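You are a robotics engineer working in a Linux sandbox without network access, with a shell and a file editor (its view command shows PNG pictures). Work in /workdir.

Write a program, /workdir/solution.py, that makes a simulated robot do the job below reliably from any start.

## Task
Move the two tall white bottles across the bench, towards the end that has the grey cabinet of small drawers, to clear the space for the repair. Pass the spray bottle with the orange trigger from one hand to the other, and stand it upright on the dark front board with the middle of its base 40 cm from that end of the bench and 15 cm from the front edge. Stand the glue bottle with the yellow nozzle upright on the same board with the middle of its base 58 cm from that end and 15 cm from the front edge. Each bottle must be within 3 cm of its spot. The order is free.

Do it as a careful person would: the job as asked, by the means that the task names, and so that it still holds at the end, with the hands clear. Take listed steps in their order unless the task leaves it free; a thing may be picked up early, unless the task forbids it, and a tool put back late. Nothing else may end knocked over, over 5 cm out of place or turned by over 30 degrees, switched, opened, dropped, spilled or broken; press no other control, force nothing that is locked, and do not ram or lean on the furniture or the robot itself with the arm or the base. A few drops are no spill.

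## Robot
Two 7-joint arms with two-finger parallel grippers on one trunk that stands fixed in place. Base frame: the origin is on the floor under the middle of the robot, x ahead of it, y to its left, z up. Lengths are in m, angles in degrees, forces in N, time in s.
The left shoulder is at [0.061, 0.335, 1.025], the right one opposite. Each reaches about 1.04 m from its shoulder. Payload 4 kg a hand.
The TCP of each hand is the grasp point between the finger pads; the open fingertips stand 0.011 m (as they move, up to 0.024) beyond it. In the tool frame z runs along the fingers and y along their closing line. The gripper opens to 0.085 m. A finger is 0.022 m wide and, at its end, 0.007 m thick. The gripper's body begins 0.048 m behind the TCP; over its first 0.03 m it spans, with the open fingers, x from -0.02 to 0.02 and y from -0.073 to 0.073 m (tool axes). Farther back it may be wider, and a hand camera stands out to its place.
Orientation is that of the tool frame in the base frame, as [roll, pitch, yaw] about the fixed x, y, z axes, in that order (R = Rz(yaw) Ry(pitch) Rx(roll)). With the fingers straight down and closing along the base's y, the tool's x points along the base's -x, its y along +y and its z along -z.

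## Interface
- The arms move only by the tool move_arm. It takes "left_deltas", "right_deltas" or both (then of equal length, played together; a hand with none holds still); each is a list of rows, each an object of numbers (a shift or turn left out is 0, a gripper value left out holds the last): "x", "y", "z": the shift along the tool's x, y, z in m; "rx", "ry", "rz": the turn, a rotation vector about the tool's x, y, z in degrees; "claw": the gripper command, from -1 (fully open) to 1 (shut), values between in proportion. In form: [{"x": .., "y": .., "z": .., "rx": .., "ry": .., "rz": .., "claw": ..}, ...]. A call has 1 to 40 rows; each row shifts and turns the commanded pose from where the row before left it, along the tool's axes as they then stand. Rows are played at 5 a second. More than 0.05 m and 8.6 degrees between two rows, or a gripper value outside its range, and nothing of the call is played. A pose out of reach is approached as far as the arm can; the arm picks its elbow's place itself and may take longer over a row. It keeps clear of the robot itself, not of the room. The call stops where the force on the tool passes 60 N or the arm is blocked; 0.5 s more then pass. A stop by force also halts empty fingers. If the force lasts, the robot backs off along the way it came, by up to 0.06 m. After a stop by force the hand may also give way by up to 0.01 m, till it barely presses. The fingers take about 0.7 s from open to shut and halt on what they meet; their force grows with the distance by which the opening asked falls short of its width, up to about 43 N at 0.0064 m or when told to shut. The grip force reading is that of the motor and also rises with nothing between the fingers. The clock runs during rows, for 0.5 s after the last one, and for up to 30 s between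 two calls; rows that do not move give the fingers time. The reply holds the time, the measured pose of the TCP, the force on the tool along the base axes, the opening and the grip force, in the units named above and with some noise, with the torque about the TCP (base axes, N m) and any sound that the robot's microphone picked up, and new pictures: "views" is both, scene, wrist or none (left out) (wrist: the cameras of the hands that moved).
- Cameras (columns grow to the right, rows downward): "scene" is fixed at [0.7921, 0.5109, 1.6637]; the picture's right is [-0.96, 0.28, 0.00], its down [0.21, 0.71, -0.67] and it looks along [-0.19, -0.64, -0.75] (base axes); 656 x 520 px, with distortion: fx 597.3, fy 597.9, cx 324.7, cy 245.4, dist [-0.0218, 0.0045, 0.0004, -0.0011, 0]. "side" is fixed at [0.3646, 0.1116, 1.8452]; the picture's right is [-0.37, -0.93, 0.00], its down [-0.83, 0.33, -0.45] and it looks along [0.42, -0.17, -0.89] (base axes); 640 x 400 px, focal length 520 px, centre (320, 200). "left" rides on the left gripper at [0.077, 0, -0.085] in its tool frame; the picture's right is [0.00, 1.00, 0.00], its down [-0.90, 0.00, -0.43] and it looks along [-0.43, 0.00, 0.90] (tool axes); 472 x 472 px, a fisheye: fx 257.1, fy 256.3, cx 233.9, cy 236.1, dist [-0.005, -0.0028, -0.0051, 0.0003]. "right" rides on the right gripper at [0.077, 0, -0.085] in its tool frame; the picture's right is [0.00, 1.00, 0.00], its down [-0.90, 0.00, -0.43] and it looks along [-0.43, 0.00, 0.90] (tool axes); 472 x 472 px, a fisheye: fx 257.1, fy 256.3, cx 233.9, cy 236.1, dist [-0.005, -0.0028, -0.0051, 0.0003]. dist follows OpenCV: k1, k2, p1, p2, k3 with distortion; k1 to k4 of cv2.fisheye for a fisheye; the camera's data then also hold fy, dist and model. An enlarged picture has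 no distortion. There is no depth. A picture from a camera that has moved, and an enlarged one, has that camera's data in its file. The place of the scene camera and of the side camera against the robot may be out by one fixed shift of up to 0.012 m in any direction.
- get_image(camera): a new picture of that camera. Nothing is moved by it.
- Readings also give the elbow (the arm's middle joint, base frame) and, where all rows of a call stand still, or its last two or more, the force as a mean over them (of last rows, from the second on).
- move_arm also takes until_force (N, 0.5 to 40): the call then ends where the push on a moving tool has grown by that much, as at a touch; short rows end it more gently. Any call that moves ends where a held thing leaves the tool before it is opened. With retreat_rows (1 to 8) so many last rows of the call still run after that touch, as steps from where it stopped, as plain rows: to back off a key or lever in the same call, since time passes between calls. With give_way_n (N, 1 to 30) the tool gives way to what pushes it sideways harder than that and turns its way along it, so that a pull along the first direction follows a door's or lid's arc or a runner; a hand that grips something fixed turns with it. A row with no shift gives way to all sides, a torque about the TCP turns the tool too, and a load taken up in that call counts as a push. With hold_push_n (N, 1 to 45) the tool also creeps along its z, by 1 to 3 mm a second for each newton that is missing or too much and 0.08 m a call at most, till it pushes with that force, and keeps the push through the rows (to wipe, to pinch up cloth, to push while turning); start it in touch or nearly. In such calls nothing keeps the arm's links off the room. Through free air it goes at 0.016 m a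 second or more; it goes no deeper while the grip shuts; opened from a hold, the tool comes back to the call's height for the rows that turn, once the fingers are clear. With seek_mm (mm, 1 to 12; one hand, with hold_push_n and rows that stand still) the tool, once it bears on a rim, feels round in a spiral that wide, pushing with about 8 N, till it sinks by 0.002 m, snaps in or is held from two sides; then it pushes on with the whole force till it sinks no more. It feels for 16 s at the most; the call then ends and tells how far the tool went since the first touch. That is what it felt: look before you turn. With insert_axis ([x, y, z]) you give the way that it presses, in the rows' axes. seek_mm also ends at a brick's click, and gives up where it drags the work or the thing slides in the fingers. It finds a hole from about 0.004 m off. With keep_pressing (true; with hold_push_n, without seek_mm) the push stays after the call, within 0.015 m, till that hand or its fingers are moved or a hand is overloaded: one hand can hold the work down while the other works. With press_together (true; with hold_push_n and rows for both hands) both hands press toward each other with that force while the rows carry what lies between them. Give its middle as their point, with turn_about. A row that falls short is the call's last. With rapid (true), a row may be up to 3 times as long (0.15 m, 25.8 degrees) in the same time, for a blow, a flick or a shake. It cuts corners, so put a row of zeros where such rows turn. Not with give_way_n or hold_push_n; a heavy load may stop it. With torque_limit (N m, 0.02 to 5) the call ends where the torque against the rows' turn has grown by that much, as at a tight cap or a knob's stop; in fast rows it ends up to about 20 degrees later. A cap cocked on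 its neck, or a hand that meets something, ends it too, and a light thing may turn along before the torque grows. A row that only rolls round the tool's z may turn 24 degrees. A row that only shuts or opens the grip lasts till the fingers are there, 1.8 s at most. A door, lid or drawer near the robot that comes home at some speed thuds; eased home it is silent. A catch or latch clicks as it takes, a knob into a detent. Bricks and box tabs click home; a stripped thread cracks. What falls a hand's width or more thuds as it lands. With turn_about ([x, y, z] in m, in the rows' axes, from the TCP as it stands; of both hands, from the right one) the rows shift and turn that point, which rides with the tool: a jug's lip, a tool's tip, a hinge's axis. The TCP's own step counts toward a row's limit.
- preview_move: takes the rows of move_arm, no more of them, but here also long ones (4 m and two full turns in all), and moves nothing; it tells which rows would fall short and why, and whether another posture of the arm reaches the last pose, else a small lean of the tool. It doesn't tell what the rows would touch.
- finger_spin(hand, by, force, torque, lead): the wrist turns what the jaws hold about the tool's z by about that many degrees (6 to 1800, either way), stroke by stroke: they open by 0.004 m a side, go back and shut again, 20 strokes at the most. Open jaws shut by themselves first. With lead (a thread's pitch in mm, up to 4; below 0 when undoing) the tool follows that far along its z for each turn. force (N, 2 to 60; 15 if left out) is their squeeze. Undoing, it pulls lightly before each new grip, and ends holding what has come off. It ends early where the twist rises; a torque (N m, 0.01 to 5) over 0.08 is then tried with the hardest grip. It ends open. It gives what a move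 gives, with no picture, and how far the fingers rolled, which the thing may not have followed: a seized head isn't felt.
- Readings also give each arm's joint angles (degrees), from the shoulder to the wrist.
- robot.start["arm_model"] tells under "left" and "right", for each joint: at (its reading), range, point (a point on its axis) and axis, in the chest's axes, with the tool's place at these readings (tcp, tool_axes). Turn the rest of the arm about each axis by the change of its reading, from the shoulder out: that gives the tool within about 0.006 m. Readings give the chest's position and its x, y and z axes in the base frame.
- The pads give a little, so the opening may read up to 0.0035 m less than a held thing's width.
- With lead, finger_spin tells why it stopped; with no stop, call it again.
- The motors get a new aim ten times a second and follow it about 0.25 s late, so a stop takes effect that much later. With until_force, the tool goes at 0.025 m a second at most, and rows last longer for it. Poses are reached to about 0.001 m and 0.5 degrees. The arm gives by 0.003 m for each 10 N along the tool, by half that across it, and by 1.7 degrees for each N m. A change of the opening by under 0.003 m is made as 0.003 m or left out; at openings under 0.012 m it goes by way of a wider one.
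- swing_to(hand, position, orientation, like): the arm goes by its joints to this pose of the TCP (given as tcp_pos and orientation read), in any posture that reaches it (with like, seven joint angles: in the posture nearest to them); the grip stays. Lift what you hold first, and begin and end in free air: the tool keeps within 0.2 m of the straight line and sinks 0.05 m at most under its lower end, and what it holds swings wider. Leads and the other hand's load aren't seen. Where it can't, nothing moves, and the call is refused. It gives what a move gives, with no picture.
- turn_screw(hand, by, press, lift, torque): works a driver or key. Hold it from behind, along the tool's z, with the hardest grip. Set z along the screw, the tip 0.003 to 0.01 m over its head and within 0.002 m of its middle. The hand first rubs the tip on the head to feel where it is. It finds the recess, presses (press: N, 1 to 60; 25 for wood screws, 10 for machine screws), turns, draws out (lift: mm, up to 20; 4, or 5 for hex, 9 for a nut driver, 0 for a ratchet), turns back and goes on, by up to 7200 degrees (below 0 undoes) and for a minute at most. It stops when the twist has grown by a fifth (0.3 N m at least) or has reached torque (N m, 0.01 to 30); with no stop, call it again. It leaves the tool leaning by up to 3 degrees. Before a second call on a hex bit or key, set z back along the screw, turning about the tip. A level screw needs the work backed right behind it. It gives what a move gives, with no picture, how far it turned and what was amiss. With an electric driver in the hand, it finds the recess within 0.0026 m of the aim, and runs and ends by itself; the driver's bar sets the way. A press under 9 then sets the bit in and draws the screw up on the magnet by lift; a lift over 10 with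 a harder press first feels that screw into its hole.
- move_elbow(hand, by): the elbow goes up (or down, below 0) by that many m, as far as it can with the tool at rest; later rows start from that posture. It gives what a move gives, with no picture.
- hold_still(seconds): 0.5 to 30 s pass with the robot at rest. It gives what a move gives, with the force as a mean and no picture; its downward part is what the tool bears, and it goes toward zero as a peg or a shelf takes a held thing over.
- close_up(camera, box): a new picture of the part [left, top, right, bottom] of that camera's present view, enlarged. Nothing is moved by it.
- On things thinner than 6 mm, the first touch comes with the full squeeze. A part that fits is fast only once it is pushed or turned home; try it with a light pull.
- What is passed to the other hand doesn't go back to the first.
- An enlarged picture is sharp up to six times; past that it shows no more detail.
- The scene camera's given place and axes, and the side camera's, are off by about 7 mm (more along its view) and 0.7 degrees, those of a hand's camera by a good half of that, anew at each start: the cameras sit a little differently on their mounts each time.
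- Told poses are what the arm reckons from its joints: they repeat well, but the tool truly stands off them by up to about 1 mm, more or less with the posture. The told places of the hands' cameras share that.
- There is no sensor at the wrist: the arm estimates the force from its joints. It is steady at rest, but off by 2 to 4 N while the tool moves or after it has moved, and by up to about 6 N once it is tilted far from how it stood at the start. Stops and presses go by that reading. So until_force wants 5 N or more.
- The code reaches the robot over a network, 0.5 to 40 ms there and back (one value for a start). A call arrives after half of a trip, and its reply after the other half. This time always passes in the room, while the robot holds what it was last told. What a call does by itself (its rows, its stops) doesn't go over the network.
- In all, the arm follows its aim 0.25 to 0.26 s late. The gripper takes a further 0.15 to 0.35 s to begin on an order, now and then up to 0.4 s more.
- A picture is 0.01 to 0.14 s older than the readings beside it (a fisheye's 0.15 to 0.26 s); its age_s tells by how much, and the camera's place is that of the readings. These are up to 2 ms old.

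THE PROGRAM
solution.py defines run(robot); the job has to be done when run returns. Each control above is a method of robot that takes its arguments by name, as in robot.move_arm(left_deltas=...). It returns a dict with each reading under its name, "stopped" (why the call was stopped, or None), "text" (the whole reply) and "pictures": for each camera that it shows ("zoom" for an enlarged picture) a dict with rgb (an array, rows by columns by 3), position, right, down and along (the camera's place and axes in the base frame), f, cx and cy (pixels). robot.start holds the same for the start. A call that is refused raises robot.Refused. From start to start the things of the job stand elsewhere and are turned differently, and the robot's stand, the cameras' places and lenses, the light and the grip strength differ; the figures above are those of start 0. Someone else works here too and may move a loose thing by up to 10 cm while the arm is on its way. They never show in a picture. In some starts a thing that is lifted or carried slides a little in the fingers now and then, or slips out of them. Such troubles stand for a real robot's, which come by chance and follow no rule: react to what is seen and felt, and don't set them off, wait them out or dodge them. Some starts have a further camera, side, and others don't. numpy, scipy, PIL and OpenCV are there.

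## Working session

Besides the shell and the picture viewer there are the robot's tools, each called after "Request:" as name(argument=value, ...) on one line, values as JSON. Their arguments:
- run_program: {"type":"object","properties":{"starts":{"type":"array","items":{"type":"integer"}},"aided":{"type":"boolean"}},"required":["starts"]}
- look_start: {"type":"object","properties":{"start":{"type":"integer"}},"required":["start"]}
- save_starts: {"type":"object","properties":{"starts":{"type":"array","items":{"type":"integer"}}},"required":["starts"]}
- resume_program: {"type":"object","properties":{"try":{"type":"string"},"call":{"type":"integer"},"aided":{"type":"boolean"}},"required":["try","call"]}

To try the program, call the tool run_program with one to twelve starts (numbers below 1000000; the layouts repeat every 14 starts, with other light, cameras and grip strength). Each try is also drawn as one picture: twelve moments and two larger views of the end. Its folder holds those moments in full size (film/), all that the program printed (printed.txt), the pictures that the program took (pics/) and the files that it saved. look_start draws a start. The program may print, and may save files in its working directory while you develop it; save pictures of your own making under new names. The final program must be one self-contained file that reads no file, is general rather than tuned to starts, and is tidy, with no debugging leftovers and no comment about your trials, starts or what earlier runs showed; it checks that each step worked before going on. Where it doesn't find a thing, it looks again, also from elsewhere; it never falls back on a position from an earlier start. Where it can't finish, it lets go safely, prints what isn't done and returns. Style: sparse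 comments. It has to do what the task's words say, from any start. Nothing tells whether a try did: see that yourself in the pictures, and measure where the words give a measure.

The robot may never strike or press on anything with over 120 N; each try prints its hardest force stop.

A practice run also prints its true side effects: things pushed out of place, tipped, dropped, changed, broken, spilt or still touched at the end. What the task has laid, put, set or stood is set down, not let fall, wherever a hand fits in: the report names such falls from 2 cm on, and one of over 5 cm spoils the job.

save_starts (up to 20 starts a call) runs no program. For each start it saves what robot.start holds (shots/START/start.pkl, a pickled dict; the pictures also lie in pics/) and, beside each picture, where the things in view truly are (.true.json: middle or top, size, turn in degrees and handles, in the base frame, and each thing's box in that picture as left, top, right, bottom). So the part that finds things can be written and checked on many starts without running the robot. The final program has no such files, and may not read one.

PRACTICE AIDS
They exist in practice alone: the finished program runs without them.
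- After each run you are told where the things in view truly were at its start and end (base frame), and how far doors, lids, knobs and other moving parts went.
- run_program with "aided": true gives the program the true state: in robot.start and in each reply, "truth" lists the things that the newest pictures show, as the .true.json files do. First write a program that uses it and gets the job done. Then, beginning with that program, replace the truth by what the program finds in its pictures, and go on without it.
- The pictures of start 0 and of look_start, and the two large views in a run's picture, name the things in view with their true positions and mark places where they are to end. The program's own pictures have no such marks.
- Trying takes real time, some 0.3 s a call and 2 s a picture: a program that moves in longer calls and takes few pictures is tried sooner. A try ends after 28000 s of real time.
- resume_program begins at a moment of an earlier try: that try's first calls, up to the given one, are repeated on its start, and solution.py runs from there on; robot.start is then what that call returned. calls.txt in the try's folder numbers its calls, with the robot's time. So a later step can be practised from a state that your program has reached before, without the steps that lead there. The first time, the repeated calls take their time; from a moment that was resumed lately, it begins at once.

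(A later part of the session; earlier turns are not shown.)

Request:
run_program(starts=[202,206,207,208,209,210,211,212,213], aided=true)

```text
start 202: the program ran to its end; ended at 200 s after 196 calls; force stops 0; side effects: none; picture: runs/028_start202/film.png
truly, at the start (base frame, m): spray bottle middle [0.712, -0.397, 0.985], turned -90.0 degrees; bench front board top [0.68, -0.34, 0.85], turned -90.0 degrees; glue bottle middle [0.708, -0.124, 0.937], turned 50.0 degrees
truly, at the end (base frame, m): spray bottle middle [0.693, 0.276, 0.985], turned -54.0 degrees; bench front board top [0.68, -0.34, 0.85], turned -90.0 degrees; glue bottle middle [0.691, 0.099, 0.937], turned 48.0 degrees; spray bottle trigger middle [0.672, 0.306, 1.075], turned to -0.0 degrees (shut 0.0, open 20.0); pliers middle [0.882, 0.352, 0.858], turned 10.0 degrees
truly, parts that move: spray bottle trigger turns from 0 (shut) to 20 (open) degrees: -0 at the start, -0 to -0 on the way, -0 at the end; left stick yoke turns from -28 (shut) to 28 (open) degrees: 0.4 at the start, 0.4 to 0.4 on the way, 0.4 at the end; left control stick turns from 0 (shut) to 28 (open) degrees: 0 at the start, 0 to 0 on the way, 0 at the end; right stick yoke turns from -28 (shut) to 28 (open) degrees: 0.4 at the start, 0.4 to 0.4 on the way, 0.4 at the end; right control stick turns from 0 (shut) to 28 (open) degrees: 0 at the start, 0 to 0 on the way, 0 at the end; yellow toggle switch turns from -14 (shut) to 14 (open) degrees: 14 at the start, 14 to 14 on the way, 14 at the end; aerial tip slides from 0 (shut) to 145 (open) mm: -0 at the start, -0 to -0 on the way, -0 at the end; red toggle switch turns from -14 (shut) to 14 (open) degrees: 14 at the start, 14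 to 14 on the way, 14 at the end

start 206: the program ran to its end; ended at 212 s after 196 calls; force stops 0; side effects: none; picture: runs/028_start206/film.png
truly, at the start (base frame, m): spray bottle middle [0.853, -0.423, 0.985], turned -90.0 degrees; bench front board top [0.78, -0.39, 0.85], turned -90.0 degrees; glue bottle middle [0.865, -0.209, 0.937], turned -71.0 degrees
truly, at the end (base frame, m): spray bottle middle [0.789, 0.229, 0.985], turned -55.0 degrees; bench front board top [0.78, -0.39, 0.85], turned -90.0 degrees; glue bottle middle [0.788, 0.048, 0.937], turned -43.0 degrees; spray bottle trigger middle [0.768, 0.259, 1.075], turned to -0.0 degrees (shut 0.0, open 20.0)
truly, parts that move: spray bottle trigger turns from 0 (shut) to 20 (open) degrees: -0 at the start, -0 to -0 on the way, -0 at the end; left stick yoke turns from -28 (shut) to 28 (open) degrees: 0.4 at the start, 0.4 to 0.4 on the way, 0.4 at the end; left control stick turns from 0 (shut) to 28 (open) degrees: 0 at the start, 0 to 0 on the way, 0 at the end; right stick yoke turns from -28 (shut) to 28 (open) degrees: 0.4 at the start, 0.4 to 0.4 on the way, 0.4 at the end; right control stick turns from 0 (shut) to 28 (open) degrees: 0 at the start, 0 to 0 on the way, 0 at the end; red toggle switch turns from -14 (shut) to 14 (open) degrees: 14 at the start, 14 to 14 on the way, 14 at the end; yellow toggle switch turns from -14 (shut) to 14 (open) degrees: 14 at the start, 14 to 14 on the way, 14 at the end; aerial tip slides from 0 (shut) to 145 (open) mm: -0 at the start, -0 to -0 on the way, -0 at the end

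start 207: the program ran to its end; ended at 187 s after 181 calls; force stops 0; side effects: none; picture: runs/028_start207/film.png
truly, at the start (base frame, m): spray bottle middle [0.718, -0.247, 0.985], turned -90.0 degrees; bench front board top [0.68, -0.34, 0.85], turned -90.0 degrees; glue bottle middle [0.695, -0.11, 0.937], turned 5.0 degrees
truly, at the end (base frame, m): spray bottle middle [0.691, 0.28, 0.985], turned -55.0 degrees; bench front board top [0.68, -0.34, 0.85], turned -90.0 degrees; glue bottle middle [0.69, 0.096, 0.937], turned 38.0 degrees; spray bottle trigger middle [0.669, 0.31, 1.075], turned to -0.0 degrees (shut 0.0, open 20.0); pliers middle [0.882, 0.353, 0.858], turned 10.0 degrees
truly, parts that move: spray bottle trigger turns from 0 (shut) to 20 (open) degrees: -0 at the start, -0 to -0 on the way, -0 at the end; left stick yoke turns from -28 (shut) to 28 (open) degrees: 0.4 at the start, 0.4 to 0.4 on the way, 0.4 at the end; left control stick turns from 0 (shut) to 28 (open) degrees: 0 at the start, 0 to 0 on the way, 0 at the end; right stick yoke turns from -28 (shut) to 28 (open) degrees: 0.4 at the start, 0.4 to 0.4 on the way, 0.4 at the end; right control stick turns from 0 (shut) to 28 (open) degrees: 0 at the start, 0 to 0 on the way, 0 at the end; red toggle switch turns from -14 (shut) to 14 (open) degrees: 14 at the start, 14 to 14 on the way, 14 at the end; yellow toggle switch turns from -14 (shut) to 14 (open) degrees: 14 at the start, 14 to 14 on the way, 14 at the end; aerial tip slides from 0 (shut) to 145 (open) mm: -0 at the start, -0 to -0 on the way, -0 at the end

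start 208: the program ran to its end; ended at 187 s after 189 calls; force stops 0; side effects: none; picture: runs/028_start208/film.png
truly, at the start (base frame, m): spray bottle middle [0.731, -0.253, 0.985], turned -90.0 degrees; bench front board top [0.73, -0.29, 0.85], turned -90.0 degrees; glue bottle middle [0.735, -0.116, 0.937], turned -105.0 degrees
truly, at the end (base frame, m): spray bottle middle [0.743, 0.329, 0.985], turned -55.0 degrees; bench front board top [0.73, -0.29, 0.85], turned -90.0 degrees; glue bottle middle [0.741, 0.148, 0.937], turned -145.0 degrees; spray bottle trigger middle [0.723, 0.359, 1.075], turned to -0.0 degrees (shut 0.0, open 20.0)
truly, parts that move: spray bottle trigger turns from 0 (shut) to 20 (open) degrees: -0 at the start, -0 to -0 on the way, -0 at the end; right stick yoke turns from -28 (shut) to 28 (open) degrees: 0.4 at the start, 0.4 to 0.4 on the way, 0.4 at the end; left stick yoke turns from -28 (shut) to 28 (open) degrees: 0.4 at the start, 0.4 to 0.4 on the way, 0.4 at the end; right control stick turns from 0 (shut) to 28 (open) degrees: 0 at the start, 0 to 0 on the way, 0 at the end; red toggle switch turns from -14 (shut) to 14 (open) degrees: 14 at the start, 14 to 14 on the way, 14 at the end; left control stick turns from 0 (shut) to 28 (open) degrees: 0 at the start, 0 to 0 on the way, 0 at the end; yellow toggle switch turns from -14 (shut) to 14 (open) degrees: 14 at the start, 14 to 14 on the way, 14 at the end; aerial tip slides from 0 (shut) to 145 (open) mm: -0 at the start, -0 to -0 on the way, -0 at the end

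start 209: the program ran to its end; ended at 131 s after 202 calls; force stops 0; side effects: none; picture: runs/028_start209/film.png
truly, at the start (base frame, m): spray bottle middle [0.713, -0.306, 0.985], turned -90.0 degrees; bench front board top [0.68, -0.29, 0.85], turned -90.0 degrees; glue bottle middle [0.679, -0.039, 0.937], turned -26.0 degrees
truly, at the end (base frame, m): spray bottle middle [0.628, 0.135, 0.985], turned -124.0 degrees; bench front board top [0.68, -0.29, 0.85], turned -90.0 degrees; glue bottle middle [0.685, -0.048, 0.937], turned 20.0 degrees; spray bottle trigger middle [0.648, 0.166, 1.075], turned to -0.0 degrees (shut 0.0, open 20.0); pliers middle [0.882, 0.402, 0.858], turned 10.0 degrees
truly, parts that move: spray bottle trigger turns from 0 (shut) to 20 (open) degrees: -0 at the start, -0 to -0 on the way, -0 at the end; left stick yoke turns from -28 (shut) to 28 (open) degrees: 0.4 at the start, 0.4 to 0.4 on the way, 0.4 at the end; left control stick turns from 0 (shut) to 28 (open) degrees: 0 at the start, 0 to 0 on the way, 0 at the end; right stick yoke turns from -28 (shut) to 28 (open) degrees: 0.4 at the start, 0.4 to 0.4 on the way, 0.4 at the end; right control stick turns from 0 (shut) to 28 (open) degrees: 0 at the start, 0 to 0 on the way, 0 at the end; yellow toggle switch turns from -14 (shut) to 14 (open) degrees: 14 at the start, 14 to 14 on the way, 14 at the end; aerial tip slides from 0 (shut) to 145 (open) mm: -0 at the start, -0 to -0 on the way, -0 at the end; red toggle switch turns from -14 (shut) to 14 (open) degrees: 14 at the start, 14 to 14 on the way, 14 at the end
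Not done: the spray bottle is not seen standing on its spot and has not been passed from hand to hand. | Not done: the glue bottle is not seen standing on its spot.

start 210: the program ran to its end; ended at 187 s after 184 calls; force stops 0; side effects: none; picture: runs/028_start210/film.png
truly, at the start (base frame, m): spray bottle middle [0.831, -0.32, 0.985], turned -90.0 degrees; bench front board top [0.78, -0.39, 0.85], turned -90.0 degrees; glue bottle middle [0.792, -0.18, 0.937], turned 43.0 degrees
truly, at the end (base frame, m): spray bottle middle [0.791, 0.232, 0.985], turned -55.0 degrees; bench front board top [0.78, -0.39, 0.85], turned -90.0 degrees; glue bottle middle [0.786, 0.05, 0.937], turned 38.0 degrees; spray bottle trigger middle [0.77, 0.263, 1.075], turned to -0.0 degrees (shut 0.0, open 20.0)
truly, parts that move: spray bottle trigger turns from 0 (shut) to 20 (open) degrees: -0 at the start, -0 to -0 on the way, -0 at the end; right stick yoke turns from -28 (shut) to 28 (open) degrees: 0.4 at the start, 0.4 to 0.4 on the way, 0.4 at the end; right control stick turns from 0 (shut) to 28 (open) degrees: 0 at the start, 0 to 0 on the way, 0 at the end; left stick yoke turns from -28 (shut) to 28 (open) degrees: 0.4 at the start, 0.4 to 0.4 on the way, 0.4 at the end; left control stick turns from 0 (shut) to 28 (open) degrees: 0 at the start, 0 to 0 on the way, 0 at the end; yellow toggle switch turns from -14 (shut) to 14 (open) degrees: 14 at the start, 14 to 14 on the way, 14 at the end; aerial tip slides from 0 (shut) to 145 (open) mm: -0 at the start, -0 to -0 on the way, -0 at the end; red toggle switch turns from -14 (shut) to 14 (open) degrees: 14 at the start, 14 to 14 on the way, 14 at the end

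start 211: the program ran to its end; ended at 191 s after 196 calls; force stops 0; side effects: none; picture: runs/028_start211/film.png
truly, at the start (base frame, m): spray bottle middle [0.833, -0.225, 0.985], turned -90.0 degrees; bench front board top [0.78, -0.29, 0.85], turned -90.0 degrees; glue bottle middle [0.809, -0.065, 0.937], turned 50.0 degrees; spray bottle trigger middle [0.833, -0.188, 1.075], turned to -0.0 degrees (shut 0.0, open 20.0)
truly, at the end (base frame, m): spray bottle middle [0.793, 0.329, 0.985], turned -54.0 degrees; bench front board top [0.78, -0.29, 0.85], turned -90.0 degrees; glue bottle middle [0.79, 0.147, 0.937], turned 46.0 degrees; spray bottle trigger middle [0.772, 0.359, 1.075], turned to -0.0 degrees (shut 0.0, open 20.0)
truly, parts that move: spray bottle trigger turns from 0 (shut) to 20 (open) degrees: -0 at the start, -0 to -0 on the way, -0 at the end; left stick yoke turns from -28 (shut) to 28 (open) degrees: 0.4 at the start, 0.4 to 0.4 on the way, 0.4 at the end; left control stick turns from 0 (shut) to 28 (open) degrees: 0 at the start, 0 to 0 on the way, 0 at the end; right stick yoke turns from -28 (shut) to 28 (open) degrees: 0.4 at the start, 0.4 to 0.4 on the way, 0.4 at the end; yellow toggle switch turns from -14 (shut) to 14 (open) degrees: 14 at the start, 14 to 14 on the way, 14 at the end; right control stick turns from 0 (shut) to 28 (open) degrees: 0 at the start, 0 to 0 on the way, 0 at the end; aerial tip slides from 0 (shut) to 145 (open) mm: -0 at the start, -0 to -0 on the way, -0 at the end; red toggle switch turns from -14 (shut) to 14 (open) degrees: 14 at the start, 14 to 14 on the way, 14 at the end

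start 212: the program ran to its end; ended at 195 s after 187 calls; force stops 0; side effects: none; picture: runs/028_start212/film.png
truly, at the start (base frame, m): spray bottle middle [0.853, -0.275, 0.985], turned -90.0 degrees; bench front board top [0.78, -0.34, 0.85], turned -90.0 degrees; glue bottle middle [0.88, -0.159, 0.937], turned 121.0 degrees
truly, at the end (base frame, m): spray bottle middle [0.79, 0.28, 0.985], turned -55.0 degrees; bench front board top [0.78, -0.34, 0.85], turned -90.0 degrees; glue bottle middle [0.787, 0.1, 0.937], turned 138.0 degrees; spray bottle trigger middle [0.77, 0.311, 1.075], turned to -0.0 degrees (shut 0.0, open 20.0)
truly, parts that move: spray bottle trigger turns from 0 (shut) to 20 (open) degrees: -0 at the start, -0 to -0 on the way, -0 at the end; left stick yoke turns from -28 (shut) to 28 (open) degrees: 0.4 at the start, 0.4 to 0.4 on the way, 0.4 at the end; left control stick turns from 0 (shut) to 28 (open) degrees: 0 at the start, 0 to 0 on the way, 0 at the end; right stick yoke turns from -28 (shut) to 28 (open) degrees: 0.4 at the start, 0.4 to 0.4 on the way, 0.4 at the end; right control stick turns from 0 (shut) to 28 (open) degrees: 0 at the start, 0 to 0 on the way, 0 at the end; yellow toggle switch turns from -14 (shut) to 14 (open) degrees: 14 at the start, 14 to 14 on the way, 14 at the end; aerial tip slides from 0 (shut) to 145 (open) mm: -0 at the start, -0 to -0 on the way, -0 at the end; lamp knob turns from 0 (shut) to 90 (open) degrees: 90 at the start, 90 to 90 on the way, 90 at the end

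start 213: the program ran to its end; ended at 179 s after 180 calls; force stops 0; side effects: none; picture: runs/028_start213/film.png
truly, at the start (base frame, m): spray bottle middle [0.726, -0.195, 0.985], turned -90.0 degrees; bench front board top [0.73, -0.34, 0.85], turned -90.0 degrees; glue bottle middle [0.76, -0.086, 0.937], turned 148.0 degrees; spray bottle trigger middle [0.726, -0.159, 1.075], turned to -0.0 degrees (shut 0.0, open 20.0)
truly, at the end (base frame, m): spray bottle middle [0.743, 0.283, 0.985], turned -55.0 degrees; bench front board top [0.73, -0.34, 0.85], turned -90.0 degrees; glue bottle middle [0.741, 0.101, 0.937], turned 146.0 degrees; spray bottle trigger middle [0.722, 0.313, 1.075], turned to -0.0 degrees (shut 0.0, open 20.0)
truly, parts that move: spray bottle trigger turns from 0 (shut) to 20 (open) degrees: -0 at the start, -0 to -0 on the way, -0 at the end; left stick yoke turns from -28 (shut) to 28 (open) degrees: 0.4 at the start, 0.4 to 0.4 on the way, 0.4 at the end; left control stick turns from 0 (shut) to 28 (open) degrees: 0 at the start, 0 to 0 on the way, 0 at the end; right stick yoke turns from -28 (shut) to 28 (open) degrees: 0.4 at the start, 0.4 to 0.4 on the way, 0.4 at the end; right control stick turns from 0 (shut) to 28 (open) degrees: 0 at the start, 0 to 0 on the way, 0 at the end; aerial tip slides from 0 (shut) to 145 (open) mm: -0 at the start, -0 to -0 on the way, -0 at the end; yellow toggle switch turns from -14 (shut) to 14 (open) degrees: 14 at the start, 14 to 14 on the way, 14 at the end
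```

```bash
cd /workdir; cp dev/final.py solution.py; grep -v "OBS.* glue" runs/028_start209/log.txt | awk '/HARNESS DONE/{p=1} p' | sed 's/  */ /g; s/(1 is at the shoulder)//; s/hand would fall short//' | cut -c1-170 | uniq | awk '/preview/{n++; if(n>3) next} !/preview/{n=0} {print}' | head -70; cat dev/t_plan.py; grep -n "def suits" -B3 -A12 dev/final.py
```

```text
HARNESS DONE
>> let_go
 OBS34 spra seen right [0.7] [0.627 0.133 0.874] yaw -123 tilt 1.7 rel [ 0. 0.001 -0.022] ERR [-1. -2. -1.] 0 ttilt 2 foot 0.873 0.6s
>> set_down spray bottle 
68.8 R move_ [0.641 0.15 1.056] 64 -4 F [0.6, -0.6, -4.8] gap 0.0314 20.9 [ 33 50 13 98 -140 74 152] 
71.8 R move_ [0.641 0.151 1.046] 64 -4 F [1.1, 0.6, 0.4] gap 0.0314 21.1 [ 33 51 13 98 -141 75 152] stopped in row 10 (right hand): the force on the tool changed by as mu
 OBS36 spra seen right [0.69] [0.627 0.132 0.85 ] yaw -123 tilt 1.4 rel [-0. 0.001 -0.023] ERR [-1. -2. -0.] -0 ttilt 2 foot 0.85 0.6s
73.9 R move_ [0.641 0.151 1.046] 64 -4 F [1.1, 0.0, 1.8] gap 0.0531 0.1 [ 33 51 13 98 -141 75 152] 
76.5 R move_ [0.628 0.124 1.023] 64 -4 F [1.3, 0.0, 2.6] gap 0.0531 0.0 [ 31 52 13 103 -140 80 155] 
77.8 R move_ [0.628 0.124 1.024] 64 -4 F [1.1, -0.6, 1.7] gap 0.0851 0.0 [ 31 52 13 103 -140 81 156] 
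78.9 R move_ [0.628 0.125 1.02 ] 64 -4 F [0.7, -0.3, 2.7] gap 0.0851 0.1 [ 31 53 13 103 -140 81 156] 
81.0 R move_ [0.576 0.016 1.012] 64 -4 F [1.0, 1.3, 2.5] gap 0.0851 0.0 [ 22 50 17 119 -130 97 162] 
 OBS38 spra seen - [0.83] [0.627 0.132 0.85 ] yaw -123 tilt 0.0 ERR [-1. -3. -0.] 1 ttilt 0 foot 0.85 0.4s
>> survey
86.2 R move_ [ 0.561 -0.46 1.198] 38 22 F [0.4, 0.8, 0.0] gap 0.0851 0.1 [-12 21 50 96 -81 95 113] 
 OBS40 spra seen - [0.74] [0.627 0.132 0.85 ] yaw -123 tilt 0.0 ERR [-1. -3. -0.] 1 ttilt 0 foot 0.85 0.4s
>> fetch spray bottle 
>> fetch glue bottle 
 preview right right : row 1 (row 1: the arm would meet the robot's body; short by 0.103 m and 10.0 degrees; another posture of the arm reaches 
>> make_handier spray bottle
>> fetch spray bottle 
>> make_handier glue bottle
>> fetch glue bottle 
>> close_on right glue bottle 
92.0 R move_ [ 0.557 -0.126 1.011] 35 10 F [-0.3, -2.1, 2.0] gap 0.0851 0.1 [ 28 35 29 144 -147 84 164] 
 OBS42 spra seen - [0.83] [0.627 0.132 0.85 ] yaw -123 tilt 0.0 ERR [-1. -3. -0.] 1 ttilt 0 foot 0.85 0.4s
94.1 R move_ [ 0.619 -0.083 0.998] 35 10 F [0.0, -1.0, -0.2] gap 0.0851 0.0 [ 32 39 27 132 -153 76 160] 
 OBS44 spra seen - [0.78] [0.627 0.13 0.85 ] yaw -123 tilt 0.0 ERR [-1. -5. -0.] 1 ttilt 0 foot 0.85 0.4s
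96.2 R move_ [ 0.679 -0.04 0.984] 35 10 F [0.2, -1.9, 2.0] gap 0.0851 0.0 [ 35 45 25 119 -158 69 156] 
 OBS46 spra seen - [0.82] [0.627 0.131 0.85 ] yaw -124 tilt 0.0 ERR [-1. -4. -0.] -0 ttilt 0 foot 0.85 0.4s
98.4 R move_ [ 0.679 -0.04 0.985] 35 10 F [0.1, -2.4, 3.9] gap 0.0301 31.0 [ 35 45 26 119 -158 69 157] 
99.7 R move_ [ 0.679 -0.04 1.009] 35 10 F [1.0, -0.8, -2.8] gap 0.0288 29.1 [ 36 41 26 119 -156 65 155] 
 OBS48 spra seen - [0.77] [0.627 0.131 0.85 ] yaw -124 tilt 0.0 ERR [-1. -4. -0.] 0 ttilt 0 foot 0.85 0.5s
>> carry glue bottle 
101.6 R move_ [ 0.68 -0.04 1.009] 50 10 F [0.2, -0.4, -2.5] gap 0.0288 28.2 [ 25 44 26 111 -132 73 147] 
 OBS50 spra seen - [0.72] [0.628 0.131 0.85 ] yaw -123 tilt 0.0 ERR [-0. -4. -1.] 1 ttilt 0 foot 0.85 1.6s
104.5 R move_ [ 0.68 -0.04 1.009] 65 9 F [0.2, 0.0, -2.1] gap 0.0288 28.4 [ 17 49 26 98 -115 82 140] 
 OBS52 spra seen - [0.75] [0.628 0.131 0.85 ] yaw -123 tilt 0.0 ERR [-0. -4. -1.] 1 ttilt 0 foot 0.85 1.6s
108.2 R move_ [ 0.68 -0.039 1.01 ] 80 10 F [0.3, 1.3, -1.7] gap 0.0288 28.4 [ 12 55 25 80 -102 91 131] 
 OBS54 spra seen - [0.76] [0.627 0.132 0.85 ] yaw -123 tilt 0.0 ERR [-1. -3. -1.] 1 ttilt 0 foot 0.85 1.6s
>> set_down glue bottle 
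111.3 R move_ [ 0.684 -0.047 0.995] 80 11 F [0.3, 1.8, 0.2] gap 0.0288 28.4 [ 12 56 25 80 -102 91 132] 
113.8 R move_ [ 0.684 -0.046 0.986] 80 11 F [0.1, -0.5, 7.0] gap 0.0288 28.8 [ 12 57 25 80 -102 91 133] 
 OBS56 spra seen - [0.75] [0.627 0.132 0.85 ] yaw -123 tilt 0.0 ERR [-1. -3. -1.] 1 ttilt 0 foot 0.85 1.5s
117.9 R move_ [ 0.684 -0.046 0.987] 80 11 F [0.8, 0.3, 2.0] gap 0.0851 0.1 [ 12 57 25 80 -102 91 133] 
120.2 R move_ [ 0.663 -0.163 1.004] 80 11 F [2.0, 1.4, 1.5] gap 0.0851 0.1 [ 1 55 28 81 -95 102 135] 
121.3 R hold_ [ 0.663 -0.162 1.004] 80 11 F [2.1, 1.4, 1.4] gap 0.0851 0.0 [ 1 55 28 81 -95 102 135] 
122.4 R hold_ [ 0.663 -0.162 1.004] 80 11 F [2.0, 1.4, 1.5] gap 0.0851 0.0 [ 1 55 28 81 -95 102 135] 
123.5 R hold_ [ 0.663 -0.162 1.004] 80 11 F [1.9, 1.3, 1.5] gap 0.0851 0.1 [ 1 55 28 81 -95 102 135] 
 OBS58 spra seen - [0.74] [0.627 0.132 0.85 ] yaw -123 tilt 0.0 ERR [-1. -3. -1.] 1 ttilt 0 foot 0.85 0.4s
>> let_go
>> survey
128.2 R move_ [ 0.56 -0.459 1.202] 38 22 F [1.5, 0.2, 0.8] gap 0.0851 0.0 [-11 20 51 96 -81 95 112] 
 OBS60 spra seen - [0.73] [0.627 0.132 0.85 ] yaw -123 tilt 0.0 ERR [-1. -3. -1.] 1 ttilt 0 foot 0.85 0.4s
>> fetch spray bottle 
>> fetch glue bottle 
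 preview right right : row 1 (row 1: the arm would meet the robot's body; short by 0.055 m and 5.0 degrees; another posture of the arm reaches t
 preview right right : row 1 (row 1: the arm would meet the robot's body; short by 0.099 m and 10.0 degrees; another posture of the arm reaches 
 preview right right : row 1 (row 1: the arm would meet the robot's body; short by 0.055 m and 5.0 degrees; another posture of the arm reaches t
>> make_handier spray bottle
>> fetch spray bottle 
>> make_handier glue bottle
Not done: the spray bottle is not seen standing on its spot and has not been passed from hand to hand.
Not done: the glue bottle is not seen standing on its spot.
import os; os.environ['OMP_NUM_THREADS']=os.environ['OPENBLAS_NUM_THREADS']='1'
from show import *; import json, multiprocessing as mp, collections
S0=pickle.load(open('/workdir/shots/0/start.pkl','rb'))
def layout(k):
    d={}
    for f in glob.glob(f'/workdir/shots/{k}/pics/*.true.json'):
        j=json.load(open(f)); 
        for t in (j if isinstance(j,list) else j['things']): d[t['name']]=t
    b=d['bench front board']['top']; return (b[0]-.14,b[1]+1.02),[(np.array(d[n]['centre'][:2]),d[n]['yaw']) for n in('spray bottle','glue bottle')]
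class R: start=S0
M.Arm.reaches=lambda self,poses:max(np.linalg.norm(M.apply(T,M.WRIST)-self.shoulder) for T in poses)<=M.WRIST_REACH
def setup(seed,turn):
    rng=np.random.default_rng(seed); c,B=layout(seed%14); w=seed//14%2
    while seed>=14:
        a=rng.uniform(0,7); p=B[w][0]+rng.uniform(.04,.1)*np.array([np.cos(a),np.sin(a)])
        if .045<p[0]-c[0]<.25 and np.linalg.norm(p-B[1-w][0])>.11: B[w]=(p,B[w][1]+rng.uniform(-turn,turn)); break
    j=M.Job(R); j.bench=M.standing(c,0)
    for b,(p,y) in zip(j.bottles,B): b.pose=M.standing(p,y); b.seen=True
    return j,c,B,w
def sim(a):
    j,c,B,w=setup(*a); log=[]
    def put(arm,T):
        arm.readings[arm.side+'_tcp_pos']=T[:3,3]; arm.readings[arm.side+'_orientation']=M.Rotation.from_matrix(T[:3,:3]).as_euler('xyz',degrees=True)
        for b in j.bottles:
            if b.holder is arm: b.pose=T@b.in_hand
    for arm in j.arms:
        arm.glide=lambda T,s,arm=arm,**k:put(arm,T); put(arm,arm.watch)
        def claw(cmd,arm=arm):
            z=arm.pose[2,3]; arm.readings[arm.side+'_finger_gap']=.085 if cmd<0 else .03 if arm.pose[2,2]>.03 else .042
            if cmd>0: log.append(f'{arm.side[0]}{z-.85:.2f}')
        arm.claw=claw
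    j.observe=lambda *a:None; j.find_bench=lambda:None
    M.print=lambda s:log.append(s[9:].replace('there is no clear way to','NW')); t=time.time()
    try: j.work()
    except M.Trouble as e: log.append('STOP '+str(e))
    return all(map(j.is_done,j.bottles)),a[0],'sg'[w],np.round(c,2),*[(p-[c[0],0],round(y)) for p,y in B],log[:8],round(time.time()-t)
if __name__=='__main__':
    import warnings; warnings.simplefilter('ignore')
    with mp.Pool() as pool: Rr=pool.map(sim,[(s,int(sys.argv[2])) for s in range(int(sys.argv[1]))],2)
    bad=[r for r in Rr if not r[0]]; print(len(bad),'of',len(Rr),'fail; max time',max(r[-1] for r in Rr))
    for r in bad[:int(sys.argv[3]) if len(sys.argv)>3 else 25]: print(*r[1:4],*r[4],*r[5],*r[6:])
470-        steps = [[*apply(inverse(A), B[:3, 3]), *turn_between(A, B)] for A, B in zip([self.pose, *poses], poses)]
471-        return {f"{self.side}_deltas": [dict(zip(("x", "y", "z", "rx", "ry", "rz"), map(float, s))) for s in steps]}
472-
473:    def suits(self, hand, most=85):
474-        """Whether this heading keeps the arm off the back of the bench, and a level wrist from rolling over."""
475-        least = self.inward * bearing(hand[:3, 3] - self.shoulder) + 20 if hand[2, 2] > -0.1 else -15
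476-        return least <= self.inward * bearing(hand[:, 2]) <= most
477-
478-    def reaches(self, poses):
479-        if max(np.linalg.norm(apply(T, WRIST) - self.shoulder) for T in poses) > WRIST_REACH:
480-            return False
481-        return "every row is in reach" in self.call("preview_move", **self.rows(poses))["text"]
482-
483-    def glide(self, target, speed, **limits):
484-        """Moves straight with a soft start and end, and lets the arm settle; gives why it stopped, if it did."""
485-        count = min(40, max(3, steps_between(self.pose, target, speed / 8, 4.5)))
```

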